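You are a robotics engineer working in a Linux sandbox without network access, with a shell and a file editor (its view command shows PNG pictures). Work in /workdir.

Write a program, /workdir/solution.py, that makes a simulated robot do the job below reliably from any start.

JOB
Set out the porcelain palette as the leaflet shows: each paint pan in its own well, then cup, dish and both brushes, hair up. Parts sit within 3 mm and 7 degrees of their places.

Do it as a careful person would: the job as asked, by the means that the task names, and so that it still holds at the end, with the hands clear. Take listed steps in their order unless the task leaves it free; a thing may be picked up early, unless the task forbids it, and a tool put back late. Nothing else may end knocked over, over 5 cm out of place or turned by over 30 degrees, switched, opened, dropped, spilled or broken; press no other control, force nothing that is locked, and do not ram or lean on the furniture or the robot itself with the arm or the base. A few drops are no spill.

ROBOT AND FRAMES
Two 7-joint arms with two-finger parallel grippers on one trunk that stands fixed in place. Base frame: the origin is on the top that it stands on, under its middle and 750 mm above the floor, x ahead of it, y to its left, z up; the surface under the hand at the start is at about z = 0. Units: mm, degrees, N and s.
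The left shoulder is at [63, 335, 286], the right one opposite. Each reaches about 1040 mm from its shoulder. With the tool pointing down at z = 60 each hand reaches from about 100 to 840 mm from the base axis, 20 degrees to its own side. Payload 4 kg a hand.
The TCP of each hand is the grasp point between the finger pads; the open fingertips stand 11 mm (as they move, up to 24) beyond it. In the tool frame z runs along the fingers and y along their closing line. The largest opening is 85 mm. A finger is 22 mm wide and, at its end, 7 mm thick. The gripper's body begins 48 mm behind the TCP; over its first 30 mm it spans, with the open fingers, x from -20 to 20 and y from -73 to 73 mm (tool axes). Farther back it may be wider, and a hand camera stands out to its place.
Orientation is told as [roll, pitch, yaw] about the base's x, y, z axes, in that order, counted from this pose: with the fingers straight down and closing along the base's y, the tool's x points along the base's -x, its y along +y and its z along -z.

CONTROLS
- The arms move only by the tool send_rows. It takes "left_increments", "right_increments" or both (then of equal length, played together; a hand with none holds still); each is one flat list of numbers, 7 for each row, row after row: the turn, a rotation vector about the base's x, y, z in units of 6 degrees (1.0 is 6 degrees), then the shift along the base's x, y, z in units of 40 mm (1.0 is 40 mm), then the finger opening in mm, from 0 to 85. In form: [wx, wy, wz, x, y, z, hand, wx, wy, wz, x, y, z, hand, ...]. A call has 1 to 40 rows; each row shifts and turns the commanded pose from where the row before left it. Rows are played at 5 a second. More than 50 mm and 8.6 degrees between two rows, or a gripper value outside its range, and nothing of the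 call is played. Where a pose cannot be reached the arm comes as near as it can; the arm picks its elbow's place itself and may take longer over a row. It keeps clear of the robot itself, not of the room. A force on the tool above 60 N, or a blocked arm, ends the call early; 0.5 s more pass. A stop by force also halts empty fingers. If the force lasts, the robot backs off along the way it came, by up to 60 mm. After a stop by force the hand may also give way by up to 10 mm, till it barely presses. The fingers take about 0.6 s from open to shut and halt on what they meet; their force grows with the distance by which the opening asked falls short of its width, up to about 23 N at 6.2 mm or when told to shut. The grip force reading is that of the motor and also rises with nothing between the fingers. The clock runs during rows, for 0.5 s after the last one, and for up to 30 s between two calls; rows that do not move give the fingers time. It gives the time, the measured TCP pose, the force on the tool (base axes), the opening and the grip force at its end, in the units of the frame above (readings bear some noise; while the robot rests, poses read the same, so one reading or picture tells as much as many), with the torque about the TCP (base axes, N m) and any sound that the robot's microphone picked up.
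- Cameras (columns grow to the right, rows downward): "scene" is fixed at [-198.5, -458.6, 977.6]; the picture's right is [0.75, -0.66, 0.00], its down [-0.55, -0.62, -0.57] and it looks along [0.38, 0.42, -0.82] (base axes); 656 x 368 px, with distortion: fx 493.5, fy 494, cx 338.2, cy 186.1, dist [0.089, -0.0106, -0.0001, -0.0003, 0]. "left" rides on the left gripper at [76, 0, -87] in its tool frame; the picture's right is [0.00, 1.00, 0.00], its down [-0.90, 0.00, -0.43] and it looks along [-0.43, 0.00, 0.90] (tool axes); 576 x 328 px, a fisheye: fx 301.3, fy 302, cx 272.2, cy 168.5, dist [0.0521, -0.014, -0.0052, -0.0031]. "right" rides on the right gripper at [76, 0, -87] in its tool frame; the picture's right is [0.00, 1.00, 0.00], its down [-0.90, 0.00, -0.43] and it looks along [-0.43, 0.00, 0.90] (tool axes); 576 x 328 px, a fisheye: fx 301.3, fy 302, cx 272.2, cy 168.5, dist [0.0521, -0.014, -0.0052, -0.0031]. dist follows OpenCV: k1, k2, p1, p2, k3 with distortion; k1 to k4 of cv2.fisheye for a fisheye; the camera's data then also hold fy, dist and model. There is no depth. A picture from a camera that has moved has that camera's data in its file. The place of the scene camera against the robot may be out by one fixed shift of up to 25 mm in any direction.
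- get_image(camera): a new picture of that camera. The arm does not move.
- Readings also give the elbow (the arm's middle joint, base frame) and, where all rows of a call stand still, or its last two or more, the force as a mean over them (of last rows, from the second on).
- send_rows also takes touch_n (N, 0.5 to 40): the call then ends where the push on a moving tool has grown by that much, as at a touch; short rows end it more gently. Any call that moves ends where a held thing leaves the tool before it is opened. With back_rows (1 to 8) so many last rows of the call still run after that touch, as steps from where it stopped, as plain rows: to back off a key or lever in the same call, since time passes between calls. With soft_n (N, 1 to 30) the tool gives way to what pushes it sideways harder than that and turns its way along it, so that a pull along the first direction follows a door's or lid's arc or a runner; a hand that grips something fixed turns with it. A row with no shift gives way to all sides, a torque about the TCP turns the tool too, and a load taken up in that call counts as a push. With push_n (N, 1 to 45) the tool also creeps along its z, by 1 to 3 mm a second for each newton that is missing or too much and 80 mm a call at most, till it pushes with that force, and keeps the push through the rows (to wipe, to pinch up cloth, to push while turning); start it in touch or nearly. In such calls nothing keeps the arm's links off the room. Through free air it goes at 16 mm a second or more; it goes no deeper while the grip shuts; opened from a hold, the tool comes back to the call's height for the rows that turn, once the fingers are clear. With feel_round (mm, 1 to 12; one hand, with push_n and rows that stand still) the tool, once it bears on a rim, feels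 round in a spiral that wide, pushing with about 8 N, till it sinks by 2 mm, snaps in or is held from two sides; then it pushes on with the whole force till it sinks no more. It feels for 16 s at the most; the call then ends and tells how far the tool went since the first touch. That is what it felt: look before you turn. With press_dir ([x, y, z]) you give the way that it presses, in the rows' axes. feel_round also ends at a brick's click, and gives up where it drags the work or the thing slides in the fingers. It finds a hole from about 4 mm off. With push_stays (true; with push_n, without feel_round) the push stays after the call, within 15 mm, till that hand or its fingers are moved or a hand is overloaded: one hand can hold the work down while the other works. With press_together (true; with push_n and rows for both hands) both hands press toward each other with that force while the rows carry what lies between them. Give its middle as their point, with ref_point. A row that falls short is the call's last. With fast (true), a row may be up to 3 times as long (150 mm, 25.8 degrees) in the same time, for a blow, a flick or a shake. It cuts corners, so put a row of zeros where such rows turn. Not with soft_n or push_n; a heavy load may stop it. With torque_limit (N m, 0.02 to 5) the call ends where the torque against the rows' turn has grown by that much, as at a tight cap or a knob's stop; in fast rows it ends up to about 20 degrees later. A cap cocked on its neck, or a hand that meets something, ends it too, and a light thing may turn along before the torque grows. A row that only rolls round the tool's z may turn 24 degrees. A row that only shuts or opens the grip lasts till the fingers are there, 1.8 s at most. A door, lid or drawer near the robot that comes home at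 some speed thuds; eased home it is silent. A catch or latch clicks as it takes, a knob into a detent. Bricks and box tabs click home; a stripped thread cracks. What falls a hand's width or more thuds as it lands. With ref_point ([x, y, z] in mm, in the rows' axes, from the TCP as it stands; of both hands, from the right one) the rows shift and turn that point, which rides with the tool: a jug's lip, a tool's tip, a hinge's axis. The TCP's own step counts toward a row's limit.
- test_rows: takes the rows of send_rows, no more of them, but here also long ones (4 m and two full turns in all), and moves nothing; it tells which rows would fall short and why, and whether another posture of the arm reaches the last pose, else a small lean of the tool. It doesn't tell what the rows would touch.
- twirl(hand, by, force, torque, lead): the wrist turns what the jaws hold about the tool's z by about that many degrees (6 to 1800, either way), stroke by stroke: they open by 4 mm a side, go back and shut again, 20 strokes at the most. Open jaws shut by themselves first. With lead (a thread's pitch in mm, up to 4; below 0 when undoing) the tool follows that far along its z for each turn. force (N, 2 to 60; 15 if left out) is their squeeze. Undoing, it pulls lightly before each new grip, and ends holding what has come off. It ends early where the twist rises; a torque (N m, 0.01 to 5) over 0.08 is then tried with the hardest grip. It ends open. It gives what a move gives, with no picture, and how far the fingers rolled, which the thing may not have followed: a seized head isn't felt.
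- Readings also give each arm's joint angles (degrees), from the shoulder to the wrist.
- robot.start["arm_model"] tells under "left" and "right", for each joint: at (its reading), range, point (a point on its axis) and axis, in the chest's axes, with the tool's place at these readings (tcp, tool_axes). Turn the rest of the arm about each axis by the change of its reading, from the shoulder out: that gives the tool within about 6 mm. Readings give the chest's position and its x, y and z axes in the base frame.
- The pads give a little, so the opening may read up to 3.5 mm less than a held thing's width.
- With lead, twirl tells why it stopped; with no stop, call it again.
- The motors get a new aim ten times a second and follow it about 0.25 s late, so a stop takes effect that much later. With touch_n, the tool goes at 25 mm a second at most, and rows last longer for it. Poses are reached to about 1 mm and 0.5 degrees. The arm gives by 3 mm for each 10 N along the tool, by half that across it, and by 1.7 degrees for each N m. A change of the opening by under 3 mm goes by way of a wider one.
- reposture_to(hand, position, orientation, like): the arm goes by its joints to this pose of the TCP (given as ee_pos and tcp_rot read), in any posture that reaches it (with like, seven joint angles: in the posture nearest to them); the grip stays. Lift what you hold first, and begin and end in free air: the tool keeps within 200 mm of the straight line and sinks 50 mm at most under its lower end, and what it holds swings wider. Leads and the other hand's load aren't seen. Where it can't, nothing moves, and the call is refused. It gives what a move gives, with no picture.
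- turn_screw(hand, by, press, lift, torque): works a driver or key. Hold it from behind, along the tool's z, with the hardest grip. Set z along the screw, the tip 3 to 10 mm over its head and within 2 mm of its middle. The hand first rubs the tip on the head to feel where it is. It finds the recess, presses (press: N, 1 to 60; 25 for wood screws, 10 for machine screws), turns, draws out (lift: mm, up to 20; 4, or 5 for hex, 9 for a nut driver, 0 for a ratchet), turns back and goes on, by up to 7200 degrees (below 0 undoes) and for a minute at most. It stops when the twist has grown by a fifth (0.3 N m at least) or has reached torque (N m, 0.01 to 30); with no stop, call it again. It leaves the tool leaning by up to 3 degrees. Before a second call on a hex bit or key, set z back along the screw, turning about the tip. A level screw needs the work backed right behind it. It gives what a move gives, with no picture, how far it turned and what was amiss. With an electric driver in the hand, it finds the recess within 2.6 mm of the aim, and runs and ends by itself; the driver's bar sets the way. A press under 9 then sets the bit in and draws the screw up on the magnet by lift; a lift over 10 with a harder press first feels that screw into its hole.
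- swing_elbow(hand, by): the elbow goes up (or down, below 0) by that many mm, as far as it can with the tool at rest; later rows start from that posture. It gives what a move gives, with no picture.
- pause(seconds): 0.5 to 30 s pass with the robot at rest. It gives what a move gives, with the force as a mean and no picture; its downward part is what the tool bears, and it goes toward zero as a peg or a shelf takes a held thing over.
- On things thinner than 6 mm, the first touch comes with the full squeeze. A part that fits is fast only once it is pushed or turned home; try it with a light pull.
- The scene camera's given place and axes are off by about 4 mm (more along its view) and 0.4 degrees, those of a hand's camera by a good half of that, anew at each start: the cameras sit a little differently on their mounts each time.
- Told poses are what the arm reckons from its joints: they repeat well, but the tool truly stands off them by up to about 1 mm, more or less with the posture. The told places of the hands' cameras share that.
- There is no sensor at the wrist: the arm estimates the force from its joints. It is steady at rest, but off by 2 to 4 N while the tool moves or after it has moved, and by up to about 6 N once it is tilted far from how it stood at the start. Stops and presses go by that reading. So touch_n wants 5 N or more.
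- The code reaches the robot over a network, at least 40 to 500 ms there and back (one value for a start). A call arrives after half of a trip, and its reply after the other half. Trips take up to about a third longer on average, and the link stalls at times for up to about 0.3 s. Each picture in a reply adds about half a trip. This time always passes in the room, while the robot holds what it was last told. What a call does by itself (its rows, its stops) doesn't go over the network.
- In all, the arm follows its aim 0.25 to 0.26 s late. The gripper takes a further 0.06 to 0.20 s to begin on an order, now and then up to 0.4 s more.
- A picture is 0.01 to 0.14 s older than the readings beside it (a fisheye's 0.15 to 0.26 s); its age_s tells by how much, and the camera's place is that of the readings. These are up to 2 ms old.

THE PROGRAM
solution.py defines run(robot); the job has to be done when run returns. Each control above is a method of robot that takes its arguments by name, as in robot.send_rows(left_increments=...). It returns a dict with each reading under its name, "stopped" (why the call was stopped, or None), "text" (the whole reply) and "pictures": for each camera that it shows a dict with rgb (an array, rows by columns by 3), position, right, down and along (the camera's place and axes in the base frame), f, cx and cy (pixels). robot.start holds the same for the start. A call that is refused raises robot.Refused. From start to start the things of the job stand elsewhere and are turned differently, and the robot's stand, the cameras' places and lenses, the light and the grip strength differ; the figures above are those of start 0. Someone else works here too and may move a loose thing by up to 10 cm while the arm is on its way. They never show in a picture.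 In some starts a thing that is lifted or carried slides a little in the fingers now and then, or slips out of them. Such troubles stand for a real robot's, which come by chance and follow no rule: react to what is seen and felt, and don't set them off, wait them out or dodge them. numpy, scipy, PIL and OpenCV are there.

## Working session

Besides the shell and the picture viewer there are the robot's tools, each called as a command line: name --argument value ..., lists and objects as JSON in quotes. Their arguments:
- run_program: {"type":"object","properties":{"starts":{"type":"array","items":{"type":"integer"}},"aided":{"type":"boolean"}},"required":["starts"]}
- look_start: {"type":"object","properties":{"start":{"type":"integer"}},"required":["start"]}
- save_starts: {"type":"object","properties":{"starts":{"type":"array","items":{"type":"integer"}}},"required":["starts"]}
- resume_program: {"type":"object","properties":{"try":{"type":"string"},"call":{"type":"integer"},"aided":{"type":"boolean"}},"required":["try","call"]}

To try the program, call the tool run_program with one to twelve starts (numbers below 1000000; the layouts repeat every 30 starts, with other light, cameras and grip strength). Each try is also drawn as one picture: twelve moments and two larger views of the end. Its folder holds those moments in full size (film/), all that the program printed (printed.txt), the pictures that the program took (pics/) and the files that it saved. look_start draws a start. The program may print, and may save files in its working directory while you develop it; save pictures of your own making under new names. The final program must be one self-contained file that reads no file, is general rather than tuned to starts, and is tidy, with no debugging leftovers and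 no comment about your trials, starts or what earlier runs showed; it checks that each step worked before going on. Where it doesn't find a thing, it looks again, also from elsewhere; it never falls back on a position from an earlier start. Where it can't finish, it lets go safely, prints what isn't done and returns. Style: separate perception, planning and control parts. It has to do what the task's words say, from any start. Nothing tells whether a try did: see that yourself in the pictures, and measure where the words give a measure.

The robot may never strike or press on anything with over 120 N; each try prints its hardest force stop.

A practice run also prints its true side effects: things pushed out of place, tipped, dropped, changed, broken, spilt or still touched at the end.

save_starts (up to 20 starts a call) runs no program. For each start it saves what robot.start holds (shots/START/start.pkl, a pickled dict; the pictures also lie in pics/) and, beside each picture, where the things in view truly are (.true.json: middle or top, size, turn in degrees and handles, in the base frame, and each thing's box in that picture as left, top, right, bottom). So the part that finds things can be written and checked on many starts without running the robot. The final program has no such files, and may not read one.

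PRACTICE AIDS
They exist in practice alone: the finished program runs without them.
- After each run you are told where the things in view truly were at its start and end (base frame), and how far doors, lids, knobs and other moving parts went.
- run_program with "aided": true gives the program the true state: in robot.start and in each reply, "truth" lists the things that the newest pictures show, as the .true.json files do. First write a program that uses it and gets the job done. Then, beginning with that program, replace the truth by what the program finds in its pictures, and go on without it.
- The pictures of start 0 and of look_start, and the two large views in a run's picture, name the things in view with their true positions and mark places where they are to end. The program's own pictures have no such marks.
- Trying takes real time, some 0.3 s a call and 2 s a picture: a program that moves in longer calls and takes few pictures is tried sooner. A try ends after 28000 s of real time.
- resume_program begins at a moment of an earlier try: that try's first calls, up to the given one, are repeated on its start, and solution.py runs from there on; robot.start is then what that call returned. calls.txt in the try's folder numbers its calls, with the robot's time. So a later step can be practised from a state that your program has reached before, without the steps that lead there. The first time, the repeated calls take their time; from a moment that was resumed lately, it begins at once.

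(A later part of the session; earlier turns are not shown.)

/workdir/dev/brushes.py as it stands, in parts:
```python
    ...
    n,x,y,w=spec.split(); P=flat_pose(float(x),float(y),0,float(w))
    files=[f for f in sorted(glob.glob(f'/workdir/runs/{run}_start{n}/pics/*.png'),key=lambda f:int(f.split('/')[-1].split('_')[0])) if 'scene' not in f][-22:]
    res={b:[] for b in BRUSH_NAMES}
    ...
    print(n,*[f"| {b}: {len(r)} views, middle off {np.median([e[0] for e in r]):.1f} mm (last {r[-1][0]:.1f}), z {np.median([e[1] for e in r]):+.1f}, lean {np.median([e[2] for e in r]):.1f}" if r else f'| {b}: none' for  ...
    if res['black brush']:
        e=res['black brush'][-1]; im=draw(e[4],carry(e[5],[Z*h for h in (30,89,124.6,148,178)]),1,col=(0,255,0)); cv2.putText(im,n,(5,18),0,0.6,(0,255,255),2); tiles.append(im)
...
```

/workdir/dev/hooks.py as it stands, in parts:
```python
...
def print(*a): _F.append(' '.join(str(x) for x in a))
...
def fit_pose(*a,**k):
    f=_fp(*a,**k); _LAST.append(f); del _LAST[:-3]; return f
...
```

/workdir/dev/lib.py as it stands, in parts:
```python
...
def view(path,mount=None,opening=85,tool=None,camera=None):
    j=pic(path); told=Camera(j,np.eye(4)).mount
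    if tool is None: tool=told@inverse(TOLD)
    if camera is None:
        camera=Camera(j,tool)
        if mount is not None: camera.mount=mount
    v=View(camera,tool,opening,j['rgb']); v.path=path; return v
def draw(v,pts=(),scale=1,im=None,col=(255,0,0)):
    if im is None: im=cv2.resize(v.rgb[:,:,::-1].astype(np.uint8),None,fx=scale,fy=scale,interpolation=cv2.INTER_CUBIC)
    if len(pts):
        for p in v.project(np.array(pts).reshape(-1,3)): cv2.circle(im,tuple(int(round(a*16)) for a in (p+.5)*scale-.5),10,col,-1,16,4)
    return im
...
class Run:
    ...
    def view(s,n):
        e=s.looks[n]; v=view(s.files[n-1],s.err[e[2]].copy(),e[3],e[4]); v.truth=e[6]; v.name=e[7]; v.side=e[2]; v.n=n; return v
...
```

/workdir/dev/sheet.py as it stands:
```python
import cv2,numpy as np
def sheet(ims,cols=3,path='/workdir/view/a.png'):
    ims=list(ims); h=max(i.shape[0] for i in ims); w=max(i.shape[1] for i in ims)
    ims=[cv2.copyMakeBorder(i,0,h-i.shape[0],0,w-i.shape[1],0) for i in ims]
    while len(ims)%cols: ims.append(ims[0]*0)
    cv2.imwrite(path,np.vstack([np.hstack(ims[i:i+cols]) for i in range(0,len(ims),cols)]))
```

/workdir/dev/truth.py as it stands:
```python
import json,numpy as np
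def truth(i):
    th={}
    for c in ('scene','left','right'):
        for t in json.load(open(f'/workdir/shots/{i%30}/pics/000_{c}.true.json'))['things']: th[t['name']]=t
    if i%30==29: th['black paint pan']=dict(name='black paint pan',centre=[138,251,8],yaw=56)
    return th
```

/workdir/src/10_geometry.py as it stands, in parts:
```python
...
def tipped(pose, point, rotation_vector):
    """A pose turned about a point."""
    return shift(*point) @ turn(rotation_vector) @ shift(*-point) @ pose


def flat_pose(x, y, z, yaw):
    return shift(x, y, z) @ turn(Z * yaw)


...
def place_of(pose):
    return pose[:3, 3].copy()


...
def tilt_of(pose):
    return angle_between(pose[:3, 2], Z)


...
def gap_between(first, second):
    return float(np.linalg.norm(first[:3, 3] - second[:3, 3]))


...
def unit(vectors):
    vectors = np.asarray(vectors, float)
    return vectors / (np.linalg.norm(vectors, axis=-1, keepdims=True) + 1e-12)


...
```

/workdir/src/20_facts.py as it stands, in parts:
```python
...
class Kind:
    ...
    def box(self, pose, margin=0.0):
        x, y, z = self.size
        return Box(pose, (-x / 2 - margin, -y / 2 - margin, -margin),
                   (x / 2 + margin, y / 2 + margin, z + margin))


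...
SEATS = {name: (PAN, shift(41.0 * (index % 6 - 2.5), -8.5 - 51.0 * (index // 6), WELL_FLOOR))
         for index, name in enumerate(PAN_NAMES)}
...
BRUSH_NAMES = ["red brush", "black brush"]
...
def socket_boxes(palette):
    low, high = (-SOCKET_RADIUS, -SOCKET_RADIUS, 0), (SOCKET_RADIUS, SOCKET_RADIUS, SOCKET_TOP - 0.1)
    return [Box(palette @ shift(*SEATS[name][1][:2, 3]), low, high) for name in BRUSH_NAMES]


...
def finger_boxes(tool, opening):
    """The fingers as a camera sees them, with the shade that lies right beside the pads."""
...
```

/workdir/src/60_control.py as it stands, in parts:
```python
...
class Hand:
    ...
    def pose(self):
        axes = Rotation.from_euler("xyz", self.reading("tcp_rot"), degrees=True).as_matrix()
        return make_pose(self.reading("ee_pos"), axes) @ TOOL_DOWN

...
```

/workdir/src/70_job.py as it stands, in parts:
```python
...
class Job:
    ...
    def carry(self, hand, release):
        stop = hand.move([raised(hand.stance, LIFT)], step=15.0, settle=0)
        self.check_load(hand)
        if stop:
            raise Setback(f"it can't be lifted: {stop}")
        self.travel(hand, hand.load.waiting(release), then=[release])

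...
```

View /workdir/runs/034_start121/film.png

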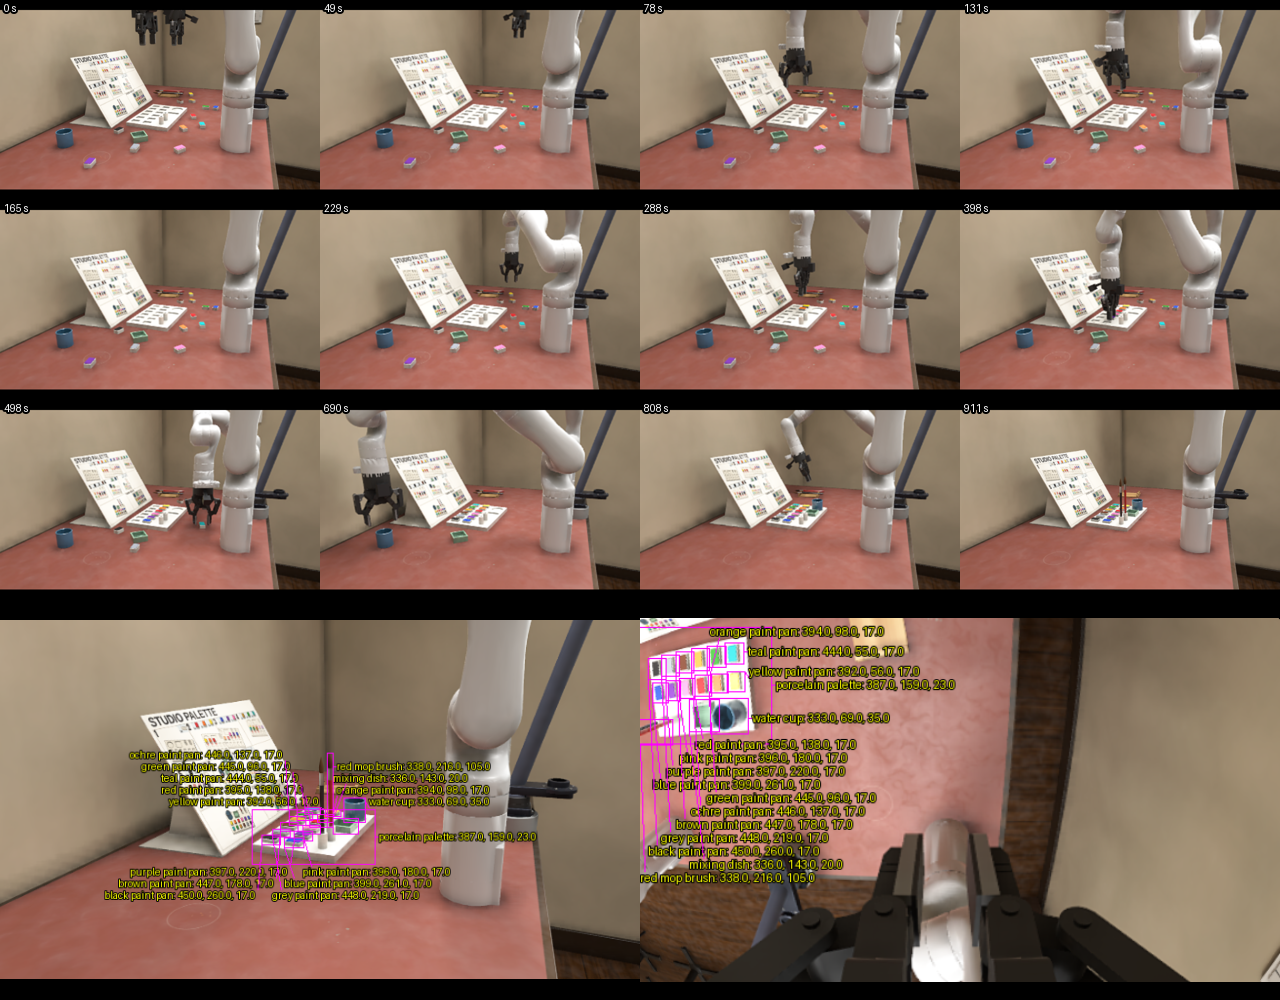

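```bash
cd /workdir/dev && cat > brushes2.py <<'EOF'
# per-view detail of the brush fits
from lib import *
run=sys.argv[1]; tiles=[]
for spec in sys.argv[2:]:
    n,x,y,w=spec.split(); P=flat_pose(float(x),float(y),0,float(w))
    files=[f for f in sorted(glob.glob(f'/workdir/runs/{run}_start{n}/pics/*.png'),key=lambda f:int(f.split('/')[-1].split('_')[0])) if 'scene' not in f][-22:]
    for f in files:
        v=view(f,opening=85)
        if gap_between(v.pose,P)>480: continue
        scr=socket_boxes(P)+[SEATS[k][0].box(P@SEATS[k][1],2) for k in ('cup','dish',*BRUSH_NAMES)]
        for op in (85,17):
            v.fingers=finger_boxes(v.tool,op)
            fp=fit_pose(v,partial(palette_shape,list(SEATS)),P,(6,6,5,0.6,0.6,2),(16,10,5,3,2),scr)
            if fp.support>0.6 and fp.agreeing>120: break
        else: continue
        b='black brush'
        seat=fp.pose@SEATS[b][1]; aside=unit(np.cross(Z,v.eye-place_of(seat)))
        fits=[fit_pose(v,brush_shape,tipped(seat,place_of(seat),np.cross(Z,aside)*a),(0.5,0.5,4,1.5,1.5,0.01),(10,6,4,2.5),socket_boxes(fp.pose)) for a in (0,-2.2,2.2)]
        ft=max(fits,key=lambda f:f.agreeing)
        o=carry(ft.pose,Z*89)-carry(seat,Z*89); ray=unit(carry(seat,Z*89)-v.eye)
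        print(n,f.split('/')[-1],'pal',round(fp.support,2),fp.agreeing,'tilt %.1f'%tilt_of(fp.pose),'brush',round(ft.support,2),ft.agreeing,'off',o.round(1),'aside %.1f'%(o@aside),'ray',ray.round(2),'dist %.0f'%np.linalg.norm(carry(seat,Z*89)-v.eye))
        if ft.agreeing>=36 and ft.support>0.7:
            im=draw(v,carry(seat,[Z*h for h in (30,89,124.6,148,178)]),1,col=(0,255,0)); cv2.putText(im,n+' '+f.split('/')[-1],(5,18),0,0.6,(0,255,255),2); tiles.append(im)
tiles+=[tiles[0]*0]*(-len(tiles)%3); cv2.imwrite('/workdir/view/b.png',np.vstack([np.hstack(tiles[i:i+3]) for i in range(0,len(tiles),3)]))
EOF
python3 brushes2.py 034 "116 332 -38 -94" "117 239 22 -24"; tail -30 ../runs/034_start117/calls.txt | cut -c1-200
```

```text
116 456_left.png pal 0.88 196 tilt 0.0 brush 0.0 0 off [ 0.  0. -0.] aside 0.0 ray [ 0.58 -0.67 -0.47] dist 223
116 459_left.png pal 0.92 199 tilt 0.3 brush 0.0 0 off [0. 0. 0.] aside 0.0 ray [ 0.2  -0.83 -0.52] dist 200
116 462_left.png pal 0.83 284 tilt 0.1 brush 0.2 1 off [-1.1 -0.1 -0.1] aside 1.1 ray [ 0.11 -0.91 -0.4 ] dist 258
116 502_right.png pal 0.73 212 tilt 1.2 brush 0.24 13 off [ 4.4  1.4 -3.1] aside 4.1 ray [-0.39  0.38 -0.84] dist 200
116 510_right.png pal 0.62 182 tilt 1.1 brush 0.91 53 off [1.9 1.5 4.1] aside 2.4 ray [-0.48  0.46 -0.75] dist 179
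116 517_right.png pal 0.66 231 tilt 0.1 brush 0.88 43 off [-0.8 -0.5 -1.8] aside -0.1 ray [-0.62 -0.37 -0.69] dist 283
116 520_right.png pal 0.85 334 tilt 0.1 brush 1.0 54 off [ 0.4 -0.2 -0.4] aside -0.4 ray [ 0.21 -0.83 -0.51] dist 383
116 523_right.png pal 0.85 283 tilt 0.1 brush 0.62 35 off [0.  0.  1.1] aside 0.0 ray [-0.22 -0.06 -0.97] dist 178
116 526_right.png pal 0.76 291 tilt 0.0 brush 0.78 38 off [-0.2 -1.1 -1.2] aside -0.4 ray [-0.34 -0.64 -0.68] dist 255
116 529_right.png pal 0.9 246 tilt 0.1 brush 1.0 44 off [0.3 0.2 0.6] aside -0.3 ray [ 0.55 -0.71 -0.45] dist 232
116 533_right.png pal 0.91 332 tilt 0.1 brush 0.0 0 off [0. 0. 0.] aside 0.0 ray [ 0.22 -0.69 -0.69] dist 151
116 536_right.png pal 0.83 279 tilt 0.0 brush 1.0 23 off [-0.   0.2 -1.1] aside -0.1 ray [ 0.29 -0.84 -0.46] dist 228
116 539_right.png pal 0.86 333 tilt 0.1 brush 0.0 0 off [0. 0. 0.] aside 0.0 ray [ 0.54 -0.74 -0.4 ] dist 259
116 542_right.png pal 0.89 313 tilt 0.2 brush 0.0 0 off [ 0.  0. -0.] aside 0.0 ray [ 0.63 -0.27 -0.73] dist 144
116 545_right.png pal 0.9 231 tilt 0.1 brush 0.86 42 off [-1.7  3.1  0.4] aside -0.1 ray [ 0.36 -0.63 -0.69] dist 150
116 548_right.png pal 0.88 270 tilt 0.2 brush 0.83 5 off [-0.1 -0.3  0. ] aside 0.3 ray [ 0.69 -0.53 -0.5 ] dist 209
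117 477_right.png pal 0.79 201 tilt 0.4 brush 0.41 20 off [-1.7 -2.1 -1.9] aside 2.7 ray [ 0.7  -0.36 -0.62] dist 197
117 480_right.png pal 0.87 257 tilt 0.6 brush 0.0 0 off [ 0.  0. -0.] aside 0.0 ray [-0.03  0.92 -0.39] dist 323
117 490_right.png pal 0.73 308 tilt 0.3 brush 0.35 19 off [-2.5 -3.5 -0.1] aside -4.2 ray [-0.41  0.38 -0.83] dist 186
117 498_right.png pal 0.79 355 tilt 0.4 brush 0.94 51 off [ 0.3 -0.9  1.2] aside -0.5 ray [-0.49  0.47 -0.73] dist 166
117 505_right.png pal 0.77 260 tilt 1.1 brush 0.84 47 off [-3.1 -0.5  0.6] aside 1.4 ray [-0.4  -0.29 -0.87] dist 227
117 513_right.png pal 0.84 365 tilt 0.6 brush 1.0 42 off [1.1 0.3 1.8] aside -0.9 ray [ 0.63 -0.53 -0.57] dist 344
117 520_right.png pal 0.9 227 tilt 0.1 brush 0.0 0 off [0. 0. 0.] aside 0.0 ray [ 0.81 -0.12 -0.57] dist 172
117 523_right.png pal 0.89 387 tilt 0.2 brush 0.5 7 off [-1.9 -3.8 -0.2] aside 4.2 ray [ 0.82 -0.4  -0.41] dist 237
117 528_right.png pal 0.9 332 tilt 0.2 brush 0.0 0 off [0. 0. 0.] aside 0.0 ray [ 0.91 -0.25 -0.34] dist 289
117 534_right.png pal 0.91 352 tilt 0.2 brush 0.0 0 off [ 0.  0. -0.] aside 0.0 ray [ 0.71 -0.2  -0.67] dist 147
117 539_right.png pal 0.85 356 tilt 0.2 brush 0.52 13 off [-0.1 -0.   0. ] aside 0.1 ray [ 0.78 -0.39 -0.49] dist 200
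117 544_right.png pal 0.88 392 tilt 0.3 brush 0.0 0 off [0. 0. 0.] aside 0.0 ray [ 0.89 -0.22 -0.39] dist 251
117 549_right.png pal 0.89 298 tilt 0.4 brush 1.0 1 off [-0.2  1.2  0. ] aside -1.2 ray [ 0.61  0.26 -0.75] dist 130
117 552_right.png pal 0.83 382 tilt 0.4 brush 0.69 37 off [-0.1 -0.7 -0.7] aside 0.5 ray [ 0.24 -0.32 -0.92] dist 184
117 555_right.png pal 0.95 393 tilt 0.2 brush 0.92 11 off [-0.2 -0.6 -0.1] aside 0.6 ray [ 0.86 -0.28 -0.43] dist 232
117 561_right.png pal 0.9 255 tilt 0.1 brush 0.0 0 off [0. 0. 0.] aside 0.0 ray [ 0.75  0.26 -0.61] dist 160
117 566_right.png pal 0.89 341 tilt 0.2 brush 1.0 12 off [-0.2 -0.5 -0. ] aside 0.6 ray [ 0.87 -0.15 -0.48] dist 206
117 571_right.png pal 0.86 344 tilt 0.1 brush 0.0 0 off [0. 0. 0.] aside 0.0 ray [ 0.93 -0.04 -0.37] dist 264
117 576_right.png pal 0.9 358 tilt 0.5 brush 0.84 26 off [-0.5 -0.4 -0. ] aside -0.4 ray [ 0.1   0.76 -0.65] dist 151
117 579_right.png pal 0.86 266 tilt 0.4 brush 0.0 0 off [0. 0. 0.] aside 0.0 ray [ 0.11  0.55 -0.83] dist 119
117 585_right.png pal 0.9 232 tilt 0.2 brush 0.98 43 off [-4.8 -1.3 -0.6] aside 0.2 ray [ 0.74  0.17 -0.65] dist 152
508 855.3 s test_rows
509 860.5 s send_rows
510 860.7 s test_rows
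511 865.0 s send_rows
512 865.1 s get_image
513 865.3 s test_rows
514 869.5 s send_rows
515 869.7 s test_rows
516 874.0 s send_rows
517 874.1 s get_image
518 874.3 s test_rows
519 878.6 s send_rows
520 878.8 s test_rows
521 884.0 s send_rows
522 884.1 s get_image
523 885.5 s test_rows
524 890.7 s send_rows
525 890.9 s test_rows
526 894.8 s send_rows
527 894.9 s get_image
528 895.1 s test_rows
529 897.7 s send_rows
530 897.8 s get_image
531 898.0 s test_rows
532 902.3 s send_rows
533 902.5 s test_rows
534 907.4 s send_rows
535 907.5 s get_image
536 909.0 s test_rows
537 913.7 s send_rows
```

View /workdir/view/b.png

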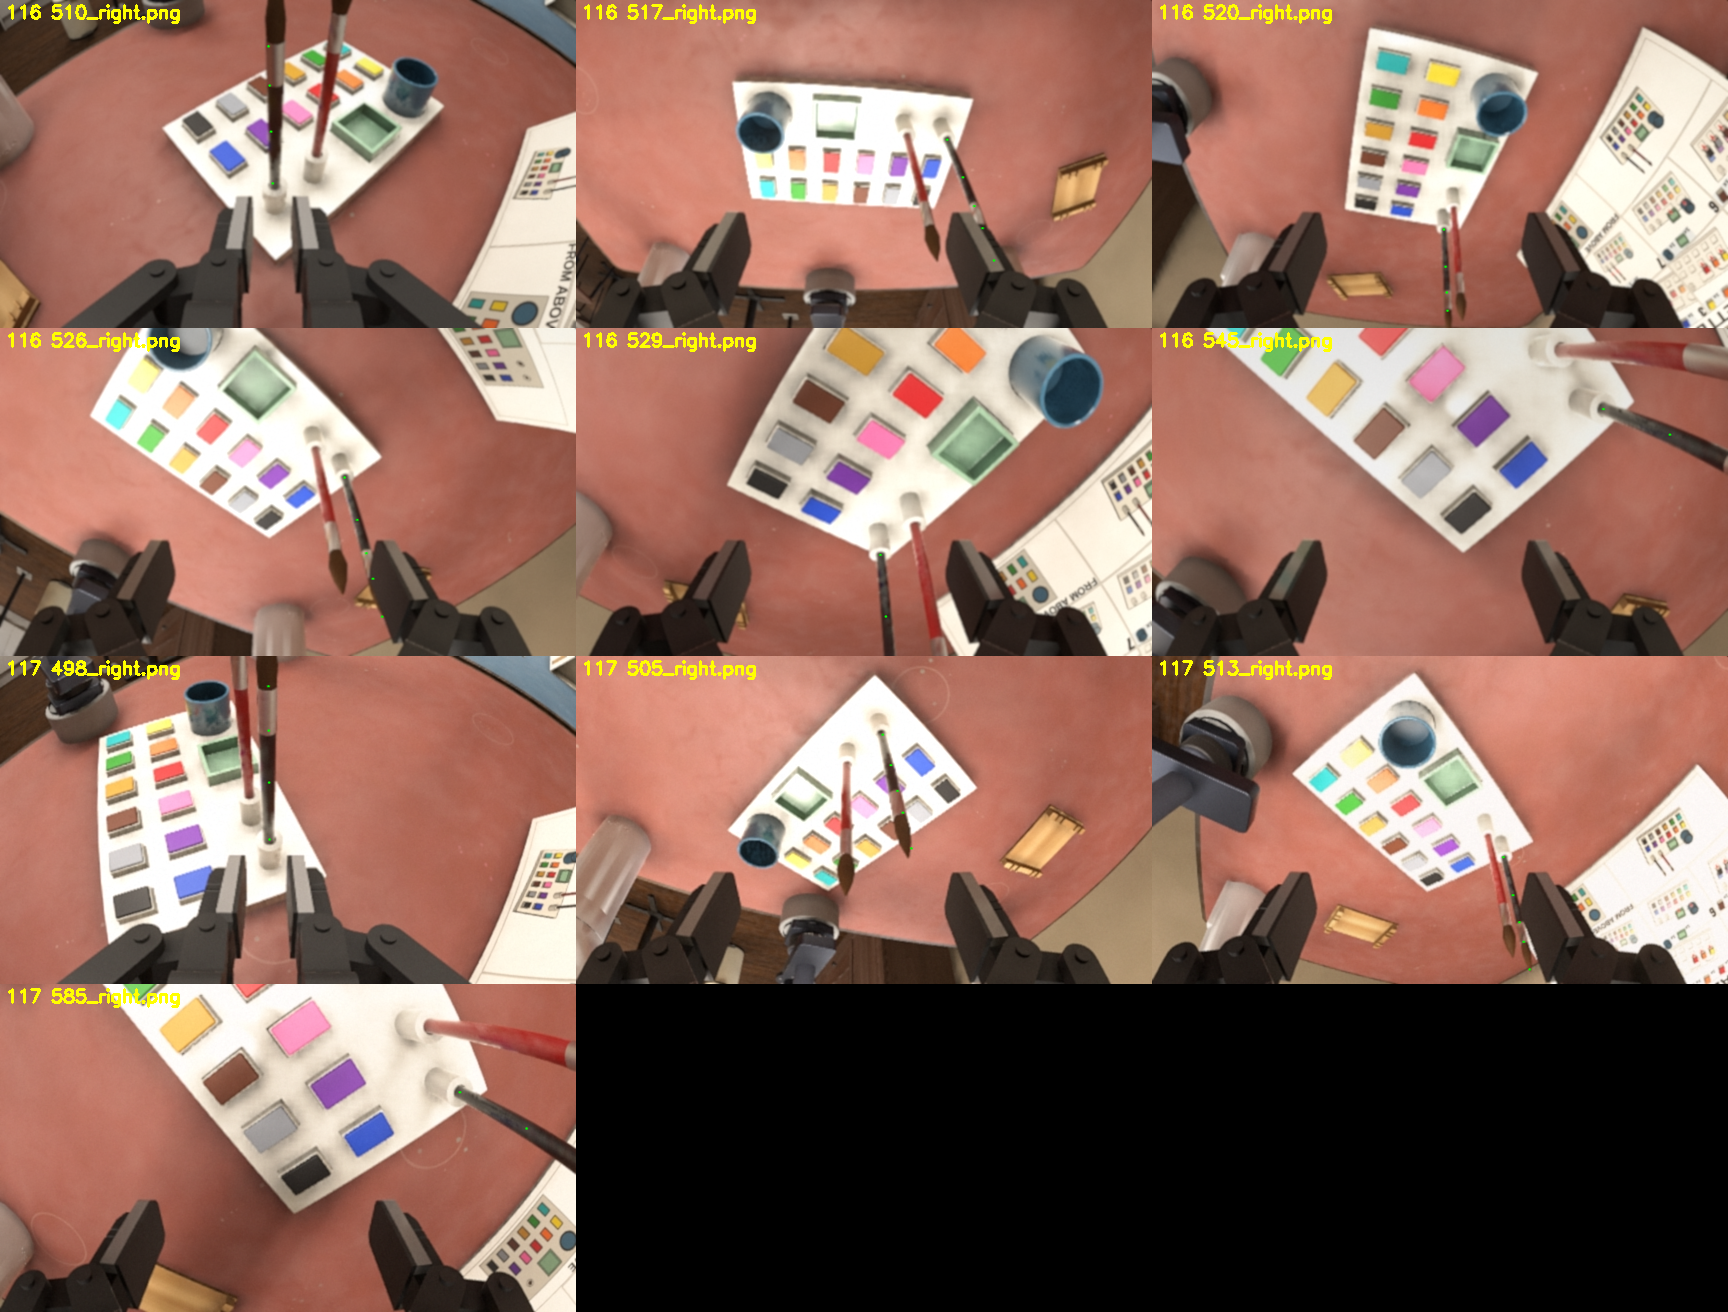

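```bash
cd /workdir && ls src && wc -l src/* && grep -n "^class \|^def \|    def " solution.py | sed -n 130,260p
```

```text
00_head.py
10_geometry.py
20_facts.py
30_pictures.py
32_outlines.py
34_search.py
36_strays.py
40_world.py
50_planning.py
60_control.py
70_job.py
    16 src/00_head.py
   122 src/10_geometry.py
   105 src/20_facts.py
   148 src/30_pictures.py
   261 src/32_outlines.py
   271 src/34_search.py
    97 src/36_strays.py
   235 src/40_world.py
   455 src/50_planning.py
   157 src/60_control.py
   530 src/70_job.py
  2397 total
1081:    def sight_palette(self, view, blockers=()):
1093:    def search_palette(self, views):
1106:    def seating(self, view, name):
1126:    def sight_brush(self, view, name):
1136:    def sight_stray(self, views, name, around, reach):
1154:    def add_stray(self, name, pose):
1160:    def take_in(self, view):
1181:    def register(self, sighting):
1195:    def locate_rest(self):
1207:    def part_named(self, name):
1220:    def forget(self, part):
1223:    def mark_placed(self, name, part):
1228:    def forget_doubles(self):
1233:    def missing(self):
1236:    def obstacles(self, apart_from, margin):
1270:def tool_axes(stances):
1277:def tool_pose(stance):
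1281:def stance_of(pose, side):
1289:def raised(stance, height):
1293:def backed_off(stance, distance):
1297:def stance_with_camera_over(point, height, bearing, lean):
1304:def parking_stance(side):
1308:def survey_stances(side):
1315:def search_points(table, first):
1324:def in_steps(stances, length, angle):
1334:def arm_posture(side, stances):
1344:def strain(side, stances):
1362:def hand_balls(opening):
1374:def load_balls(kind, held):
1384:class Grasp:
1395:    def hover(self):
1399:    def balls(self):
1402:    def waiting(self, release):
1408:    def upright_lean(self):
1412:    def righting(self):
1428:    def is_like(self, other):
1431:    def tool_for_upright(self, goal, bearing):
1436:    def stance_for(self, goal, now):
1449:class Move:
1457:def centred(held, kind):
1466:def grip_stance(point, corner_height, bearing, lean, width):
1474:def ways_to_grip(part, for_table):
1495:def ways_to_grip_stray(part):
1511:class Planner:
1514:    def __init__(self, world, part=None, margin=MARGIN):
1522:    def distances(self, points):
1527:    def clearance(self, stances, balls):
1532:    def can_slide(self, side, stance, opening):
1537:    def grasps(self, part, stances_now, for_table=False):
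1554:    def releases(self, grasp, goal):
1571:    def transfers(self, grasps, goal):
1581:    def next_move(self, seat, stances_now, refused):
1583:        def grasps(for_table):
1600:    def righting_move(self, grasps, stances_now):
1613:    def moves_to_table(self, grasp, lean):
1624:    def course(self, grasp, release):
1631:    def free_points(self, room, near):
1640:    def free_spots(self, kind, near):
1647:    def viewpoints(self, side, point, height, spin, best_lean=5.0):
1661:    def routes(self, side, start, goal, balls):
1684:def plan_move(world, part, seat, stances_now, refused):
1690:def aim_after_touch(target, eye, pose, kind, excess):
1700:def tipped_like(stance, side, brush):
1707:def release_opening(width):
1719:class Setback(Exception):
1723:class OutOfReach(Setback):
1727:class Misgrip(Setback):
1731:class Slipped(Setback):
1735:class Stuck(Setback):
1739:class Jammed(Setback):
1743:class Hand:
1746:    def __init__(self, robot, side):
1754:    def reading(self, name):
1758:    def pose(self):
1763:    def stance(self):
1767:    def width(self):
1771:    def eye(self):
1774:    def holds(self):
1777:    def balls(self, opening=None):
1781:    def is_parked(self):
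1784:    def is_wound_up(self):
1789:    def command(self, control, **arguments):
1795:    def look(self):
1799:    def rows(self, poses, opening):
1805:    def increments(self, rows):
1808:    def send(self, rows, **options):
1816:    def still(self, count):
1819:    def can_follow(self, path):
1829:    def move(self, path, opening=None, step=36.0, settle=1, **options):
1839:    def move_to_touch(self, path, step, force):
1842:    def lower_to_touch(self, stance, beyond):
1847:    def back_off(self):
1850:    def set_fingers(self, opening, rows=3):
1854:    def feel_for_hole(self, radius):
1859:    def unwind(self):
1881:class Job:
1882:    def __init__(self, robot):
1888:    def carry_out(self):
1899:    def complete(self, due, stage):
1913:    def stand_down(self):
1926:    def park(self, hand):
1933:    def call_up(self, side):
1940:    def take_route(self, hand, goal, opening=None, then=()):
1952:    def travel(self, hand, goal, opening=None, then=()):
1962:    def look_from(self, hand, stances):
1972:    def look_at(self, side, point, height, spin=0.0, lean=5.0):
1975:    def side_for(self, point):
1980:    def look_around(self, point, height, spins, lean):
1987:    def get_ready(self):
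2006:    def survey(self, higher):
2015:    def calibrate_camera(self, side):
2039:    def relocate_palette(self, hand):
2051:    def locate(self, name):
2058:    def search(self, name, attempt):
2075:    def examine(self, name, point):
2084:    def votes_for_seated(self, name):
2091:    def doubt(self, name):
2097:    def review(self):
2107:    def inspect(self, name, move):
2112:        def shows_part(stance, opening=FULL_OPENING):
2133:    def set_out(self, name):
2155:    def find_loose(self, name, has_fallen):
2166:    def fell_into_seat(self, name):
2178:    def transfer(self, name, part, refused):
2194:    def prepare(self, name, part, refused):
2215:    def pick_up(self, hand, grasp):
2230:    def measure_load(self, hand, spread, blockers=()):
2237:    def check_load(self, hand):
2241:    def carry(self, hand, release):
2248:    def set_down(self, hand, release):
2258:    def let_go(self, hand):
```

```bash
cd /workdir && sed -n 1925,2384p solution.py
```

```text
    def park(self, hand):
        """Takes a hand out of the way; if no route will do, straight up and then by the joints."""
        if not hand.is_parked() and not self.take_route(hand, parking_stance(hand.side)):
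            hand.move([raised(hand.stance, max(300 - hand.stance[2], 0))], step=25.0)
        if hand.load is None and (hand.is_wound_up() or not hand.is_parked()):
            hand.unwind()

    def call_up(self, side):
        """Gives one hand the table to itself."""
        for hand in self.hands.values():
            if hand.side != side or (hand.load is None and hand.is_wound_up()):
                self.park(hand)
        return self.hands[side]

    def take_route(self, hand, goal, opening=None, then=()):
        """Takes a hand to a stance, if there is a clear route from which it can go on to further stances."""
        planner = Planner(self.world, hand.load and hand.load.part)
        for path in itertools.islice(planner.routes(hand.side, hand.stance, goal, hand.balls(opening)), 0, 12, 4):
            if hand.can_follow([*path, *then]):
                stop = hand.move(path, opening, step=40.0 if hand.load is None else 24.0)
                self.check_load(hand)
                if stop or gap_between(hand.pose, tool_pose(goal)) > 5:
                    raise Setback(f"the {hand.side} hand was held up on its way: {stop}")
                return True
        return False

    def travel(self, hand, goal, opening=None, then=()):
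        """Takes a hand to a stance, if need be by way of its parking stance."""
        if self.take_route(hand, goal, opening, then):
            return
        if hand.load is None and not hand.is_parked():
            self.park(hand)
            if self.take_route(hand, goal, opening, then):
                return
        raise OutOfReach(f"the {hand.side} hand has no way there")

    def look_from(self, hand, stances):
        """A view from the first of some stances that a hand can get to, or None."""
        for stance in itertools.islice(stances, 4):
            try:
                self.travel(hand, stance, FULL_OPENING if hand.load is None else None)
                return hand.look()
            except OutOfReach:
                continue
        return None

    def look_at(self, side, point, height, spin=0.0, lean=5.0):
        return self.look_from(self.call_up(side), Planner(self.world).viewpoints(side, point, height, spin, lean))

    def side_for(self, point):
        """The side that a point is on; near the middle, that of the hand which is at work."""
        at_work = [side for side, hand in self.hands.items() if not hand.is_parked()]
        return at_work[0] if at_work and abs(point[1]) < 120 else "left" if point[1] > 0 else "right"

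    def look_around(self, point, height, spins, lean):
        side = self.side_for(point)
        views = [self.look_at(side, point, height, spin, lean) for spin in spins]
        return [view for view in views if view is not None]

    # Getting to know the table

    def get_ready(self):
        for hand in sorted(self.hands.values(), key=lambda hand: -SIDES[hand.side] * hand.stance[1]):
            above = np.r_[hand.stance[:2] - (20, 0), max(hand.stance[2], 380), hand.stance[3:]]
            hand.move([above, np.r_[400, SIDES[hand.side] * 320, 420, above[3:]]])
            hand.unwind()
        views = self.survey(0.0)
        self.world = lay_of_the_land(views)
        if self.world is None:
            views += self.survey(60.0)
            self.world = lay_of_the_land(views)
        if self.world is None:
            raise Setback("the palette or the leaflet is nowhere to be seen")
        for side in reversed(SIDES):
            self.calibrate_camera(side)
        for view in views:
            self.world.take_in(view)
        for name in self.world.missing():
            self.locate(name)

    def survey(self, higher):
        views = []
        for hand in self.hands.values():
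            for stance in survey_stances(hand.side):
                hand.move([raised(stance, higher)])
                views.append(hand.look())
            hand.move([parking_stance(hand.side)])
        return views

    def calibrate_camera(self, side):
        """Fits a camera's mount to views of the palette, which are taken anew unless they all agree."""
        world, mount, agreement = self.world, None, 0.4
        for higher in (0, 25, 50):
            views = [self.look_at(side, place_of(world.palette), height + higher, spin)
                     for height, spin in CALIBRATION_VIEWS]
            views = [view for view in views if view is not None]
            if len(views) < 2:
                continue
            found = find_palette(views, world.table, world.fixed_screens())
            guesses = [guess @ turn(Z * angle) for guess in (world.palette, found) if guess is not None
                       for angle in (0, 180)]
            result = max((calibrate(views, guess, world.fixed_screens()) for guess in guesses),
                         key=lambda result: result.supports.mean())
            if result.supports.mean() > 0.5:
                world.palette = result.palette
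            if result.supports.min() > agreement:
                mount, agreement = result.mount, result.supports.min()
            if agreement > 0.65:
                break
        if mount is None:
            raise Setback(f"the {side} camera gets no clear view of the palette")
        self.hands[side].camera.mount = mount

    def relocate_palette(self, hand):
        """Looks for the palette from above, after it has been moved."""
        hand.move([raised(hand.stance, max(190 - hand.stance[2], 0))], step=25.0)
        self.check_load(hand)
        views = [hand.look()]
        for spin in (0, 70, -70, None):
            if self.world.search_palette(views):
                return
            view = None if spin is None else self.look_at(hand.side, place_of(self.world.palette), 330.0, spin)
            views += [view] * (view is not None)
        raise Setback("the palette is nowhere to be seen")

    def locate(self, name):
        """The part of that name, searched for if it isn't known; None if it is lost."""
        if self.world.part_named(name) is None and self.vain_searches[name] < SEARCHES:
            self.search(name, self.vain_searches[name])
            self.vain_searches[name] += self.world.part_named(name) is None
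        return self.world.part_named(name)

    def search(self, name, attempt):
        """Looks from many places until a part is found, and closely at whatever might be it."""
        world, kind, followed = self.world, SEATS[name][0], []
        spins = itertools.cycle(np.roll((0, 70, -70), attempt))
        for point, spin in zip(search_points(world.table, self.last_seen.get(name)), spins):
            for view in self.look_around(point, 300.0 - 50 * attempt, [spin], 5.0):
                world.take_in(view)
                if world.part_named(name) is None and name in self.last_seen:
                    if (pose := world.sight_stray([view], name, point, 200.0)) is not None:
                        self.examine(name, carry(pose, Z * kind.size[2] / 2))
            for hint in list(world.hints) if kind is PAN else ():
                if world.part_named(name) is None and all(np.linalg.norm(hint - other) > 30 for other in followed):
                    followed.append(hint)
                    self.examine(name, hint)
            if world.part_named(name) is not None:
                return

    def examine(self, name, point):
        """Looks from three sides at a place where a part may lie fallen."""
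        views = self.look_around(point, 190.0, (-85, 0, 85), -10.0)
        for view in views:
            self.world.take_in(view)
        pose = self.world.sight_stray(views, name, point, 50.0 + max(SEATS[name][0].size) / 2)
        if pose is not None:
            self.world.add_stray(name, pose)

    def votes_for_seated(self, name):
        """Looks at a part's seat from three sides; gives by how many the views that show it seated prevail."""
        kind = SEATS[name][0]
        middle, lean = carry(self.world.seat(name), Z * kind.size[2] / 2), -25.0 if kind is BRUSH else 0.0
        verdicts = [self.world.seating(view, name) for view in self.look_around(middle, 190.0, (-70, 0, 70), lean)]
        return verdicts.count(True) - verdicts.count(False)

    def doubt(self, name):
        print(f"{name}: it isn't in its seat")
        self.world.placed.remove(name)
        self.world.doubted.add(name)
        self.last_seen[name] = place_of(self.world.seat(name))

    def review(self):
        """Looks over the whole palette, and closely at each placed part that doesn't show in its seat."""
        world, middle = self.world, place_of(self.world.palette)
        views = self.look_around(middle, 300.0, (-40, 40), -10.0)
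        if views and world.sight_palette(views[-1]) is None:
            self.relocate_palette(self.hands[self.side_for(middle)])
        for name in list(world.placed):
            if not any(world.seating(view, name) for view in views) and self.votes_for_seated(name) < 0:
                self.doubt(name)

    def inspect(self, name, move):
        """Brings the hand that is to grip a part over it, and has a close look."""
        world, grasp = self.world, move.grasp
        part, hand = grasp.part, self.call_up(grasp.side)

        def shows_part(stance, opening=FULL_OPENING):
            view = View(hand.camera, tool_pose(stance), opening)
            return view.slant(part.middle()) < 45 and shows_whole(view, part.kind, part.pose, world.table_screens())

        if part.kind is not BRUSH and shows_part(grasp.hover, grasp.opening):
            self.travel(hand, grasp.hover, grasp.opening, then=move.course)
            view = hand.look()
        else:
            spin = np.clip(grasp.stance[3] - bearing_of(grasp.stance[:3] - SHOULDERS[hand.side]), -90, 90)
            stances = Planner(world).viewpoints(hand.side, part.middle(), 215.0, spin)
            view = self.look_from(hand, filter(shows_part, stances))
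        if view is None:
            raise OutOfReach(f"the {hand.side} hand gets no close view")
        if part not in world.take_in(view):
            world.forget(part)
            raise Setback("it isn't where it was seen")
        if world.part_named(name) is not part:
            raise Setback("close up, it has another colour")

    # Handling one part

    def set_out(self, name):
        """Brings one part into its seat, starting anew after each setback."""
        refused, setbacks, has_fallen = [], [], False
        for _ in range(TRIES_PER_PART):
            try:
                if (part := self.find_loose(name, has_fallen)) is None:
                    return
                has_fallen = False
                self.transfer(name, part, refused)
            except Setback as setback:
                print(f"{name}: {setback}")
                self.recover(name)
                has_fallen = isinstance(setback, Slipped)
                setbacks.append(type(setback))
                if max(setbacks.count(Stuck), setbacks.count(Jammed)) == LIKE_SETBACKS:
                    return
                if isinstance(setback, (Misgrip, Stuck)):
                    self.examine(name, self.last_seen[name])
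                    self.world.forget_doubles()
            if name in self.world.placed:
                return

    def find_loose(self, name, has_fallen):
        """The part of that name; None if it is lost, or turns out to sit in its seat."""
        if self.fell_into_seat(name) or (part := self.locate(name)) is None:
            return None
        if has_fallen and not part.astray:
            self.examine(name, part.middle())
            part = self.world.part_named(name) or part
        self.world.doubted.discard(name)
        self.last_seen[name] = part.middle()
        return None if part.astray and self.fell_into_seat(name) else part

    def fell_into_seat(self, name):
        """Checks whether a part that was last seen at its seat sits in it; if so, it counts as placed."""
        world, part = self.world, self.world.part_named(name)
        seat = world.seat(name)
        if part is None:
            likely = name in self.last_seen and np.linalg.norm((self.last_seen[name] - place_of(seat))[:2]) < 35
        else:
            likely = part.astray and gap_between(part.pose, seat) < 5 and tilt_of(part.pose) < 12
        if likely and self.votes_for_seated(name) >= 2:
            world.mark_placed(name, part)
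        return name in world.placed

    def transfer(self, name, part, refused):
        """Picks a part up and puts it into its seat, or else nearer to it."""
        move = self.prepare(name, part, refused)
        hand = self.hands[move.grasp.side]
        self.pick_up(hand, move.grasp)
        try:
            self.carry(hand, move.release)
            if move.seats:
                self.insert(hand, name)
            else:
                self.set_down(hand, move.release)
                self.last_seen[name] = part.middle()
        except (OutOfReach, Jammed):
            refused.append(move.grasp)
            raise

    def prepare(self, name, part, refused):
        """Inspects a part and has a hand hover over it; gives the move that this hand can make."""
        inspected = part.astray
        while True:
            now = {side: hand.stance for side, hand in self.hands.items()}
            move = plan_move(self.world, part, self.world.seat(name), now, refused)
            if move is None:
                refused.clear()
                raise Stuck("no hand can take it to its place")
            try:
                if not inspected:
                    self.inspect(name, move)
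                    inspected = True
                    continue
                hand, hover = self.call_up(move.grasp.side), move.grasp.hover
                if np.abs(hover - hand.stance).max() > 12 or not hand.can_follow([hover, *move.course]):
                    self.travel(hand, hover, move.grasp.opening, then=move.course)
                return move
            except OutOfReach:
                refused.append(move.grasp)

    def pick_up(self, hand, grasp):
        part = grasp.part
        if hand.move([backed_off(grasp.stance, 45)], grasp.opening, settle=0):
            raise Misgrip("something is in the way")
        hand.move_to_touch([grasp.stance], 5.0, 9)
        if gap_between(hand.pose, tool_pose(grasp.stance)) > (5.0 if part.astray else 2.5):
            raise Misgrip("the fingers met something on their way down")
        hand.set_fingers(0.0)
        if not -4 < hand.width - grasp.width < (8 if part.astray else 2):
            raise Misgrip(f"the fingers closed to {hand.width:.1f} mm")
        hand.load = grasp
        grasp.stance, grasp.held = hand.stance, centred(inverse(hand.pose) @ part.pose, part.kind)
        if not part.astray:
            self.measure_load(hand, GRIPPED)

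    def measure_load(self, hand, spread, blockers=()):
        """Looks at what a hand holds; gives the view and how well the part's edges agree with its pose."""
        view, load = hand.look(), hand.load
        fit = fit_held(view, load.part.kind, load.held, fingertip(load.width) - 5, spread, blockers)
        load.held = inverse(view.tool) @ fit.pose
        return view, fit.support

    def check_load(self, hand):
        if hand.load is not None and not hand.holds():
            raise Slipped("it slipped from the fingers")

    def carry(self, hand, release):
        stop = hand.move([raised(hand.stance, LIFT)], step=15.0, settle=0)
        self.check_load(hand)
        if stop:
            raise Setback(f"it can't be lifted: {stop}")
        self.travel(hand, hand.load.waiting(release), then=[release])

    def set_down(self, hand, release):
        part = hand.load.part
        hand.move([raised(release, 25)], step=15.0, settle=0)
        hand.lower_to_touch(release, 8)
        self.check_load(hand)
        part.pose, part.astray = hand.pose @ hand.load.held, False
        if part.kind is not BRUSH:
            part.pose = flat_pose(*part.middle()[:2], 0, yaw_of(part.pose))
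        self.let_go(hand)

    def let_go(self, hand):
        """Opens the fingers and backs off. A brush is first left to come to rest between the pads."""
        if hand.load.part.kind is BRUSH:
            hand.set_fingers(hand.load.width + 1.5, rows=8)
        hand.set_fingers(release_opening(hand.load.width))
        hand.load = None
        hand.back_off()

    def insert(self, hand, name):
        """Eases a held part into its seat, lets it go and checks how it sits."""
        world, load = self.world, hand.load
        if not self.ease_in(hand, self.aim(hand, name)):
            raise Jammed("it doesn't go into its seat")
        world.mark_placed(name, load.part)
        load.stance = hand.stance
        self.let_go(hand)
        view = hand.look()
        for _ in range(STRAIGHTENINGS if load.part.kind is BRUSH else 0):
            if not self.straighten(hand, load, world.sight_brush(view, name)):
                break
            view = hand.look()
        if not world.seating(view, name) and self.votes_for_seated(name) < 0:
            self.doubt(name)

    def straighten(self, hand, grasp, pose):
        """Takes hold again of a brush that has tipped in its hole and sets it plumb; tells whether it had to."""
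        foot = place_of(tool_pose(grasp.stance) @ grasp.held)
        if pose is None or tilt_of(pose) < PLUMB_WITHIN or np.linalg.norm((place_of(pose) - foot)[:2]) > 4:
            return False
        stance = tipped_like(grasp.stance, hand.side, pose)
        if hand.move_to_touch([backed_off(stance, 25), stance], 5.0, 9):
            hand.back_off()
        else:
            hand.set_fingers(0.0)
            hand.load = grasp
            hand.move([grasp.stance], step=4.0)
            self.let_go(hand)
        return True

    def aim(self, hand, name):
        """Measures a held part and the palette in one picture; gives the stance that seats the part."""
        world, load = self.world, hand.load
        kind, as_gripped = load.part.kind, load.held
        for _ in range(3):
            view, _ = self.measure_load(hand, TURNED_UPRIGHT if kind is BRUSH else CARRIED)
            if kind is BRUSH and gap_between(load.held, as_gripped) > 1.6:
                raise Setback("it has shifted in the fingers")
            palette = world.sight_palette(view, [kind.box(view.tool @ load.held, 2)])
            if palette is not None:
                return load.stance_for(palette @ SEATS[name][1], hand.stance)
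            self.relocate_palette(hand)
            self.travel(hand, load.waiting(load.stance_for(world.seat(name), hand.stance)))
        raise Setback("the palette can't be made out")

    def ease_in(self, hand, target):
        """Lowers a part into its well or hole, and tells whether it is in."""
        is_brush = hand.load.part.kind is BRUSH
        depth = HOLE_DEPTH if is_brush else WELL_DEPTH
        hand.move([raised(target, max(depth + 10, 25))], step=12.0, settle=0)
        if hand.move_to_touch([raised(target, depth + 4)], 5.0, 9):
            return False
        height = hand.lower_to_touch(target, 5)
        self.check_load(hand)
        if height < depth / 2:
            return height > -3.5
        return self.work_into_hole(hand, target) if is_brush else self.work_into_well(hand, target)

    def work_into_hole(self, hand, target):
        """Gets a brush in that has met the top of its socket."""
        hand.feel_for_hole(3.5)
        self.check_load(hand)
        off = (hand.stance - target)[:3]
        if off[2] > HOLE_DEPTH / 2 or np.linalg.norm(off[:2]) > 6:
            return False
        hand.move([raised(target, off[2] + 2)], step=1.5, settle=0)
        return hand.lower_to_touch(target, 8) < HOLE_DEPTH / 2

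    def work_into_well(self, hand, target):
        """Gets a part in that has touched too high: it has met the rim, or has slid down in the fingers."""
        load = hand.load
        seat = tool_pose(target) @ load.held
        if self.shows_sunk(hand):
            return True
        target = load.stance_for(seat, hand.stance)
        excess = hand.stance[2] - target[2] - WELL_DEPTH
        target = aim_after_touch(target, hand.eye, hand.pose @ load.held, load.part.kind, excess)
        hand.move([raised(hand.stance, 4), raised(target, WELL_DEPTH + 4)], step=4.0, settle=0)
        height = hand.lower_to_touch(target, 5)
        if height > WELL_DEPTH / 2:
            hand.feel_for_hole(3.5)
        self.check_load(hand)
        return np.linalg.norm((hand.stance - target)[:2]) < 6 and self.shows_sunk(hand)

    def shows_sunk(self, hand):
        """Whether a picture shows the part that a hand holds down in a well."""
        world, load = self.world, hand.load
        _, support = self.measure_load(hand, CARRIED, [PALETTE.box(world.palette), *world.placed_boxes(1.0)])
        height = (hand.pose @ load.held)[2, 3] - WELL_FLOOR
        return support > (0.6 if load.part.kind is PAN else 0.3) and height < WELL_DEPTH / 2

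    def put_back(self, hand):
        """Sets down what a hand holds: where it was picked up, or else straight below."""
        try:
            if hand.holds():
                self.carry(hand, hand.load.stance)
                self.set_down(hand, hand.load.stance)
        except Setback:
            if hand.holds():
                hand.lower_to_touch(hand.stance, hand.stance[2])
                self.world.forget(hand.load.part)
                self.let_go(hand)

    def recover(self, name):
        """Puts back what a hand still holds, and gets the hands clear of the table."""
        for hand in self.hands.values():
            self.put_back(hand)
            if hand.load is not None:
                self.last_seen[name] = place_of(hand.pose)
                self.world.forget(hand.load.part)
                hand.load = None
            if hand.stance[2] < 120:
                hand.set_fingers(max(hand.width + 9, 30.0) if hand.asked_opening == 0 else hand.asked_opening)
                hand.move([raised(hand.stance, 70)], step=20.0)


def run(robot):
    Job(robot).carry_out()
```

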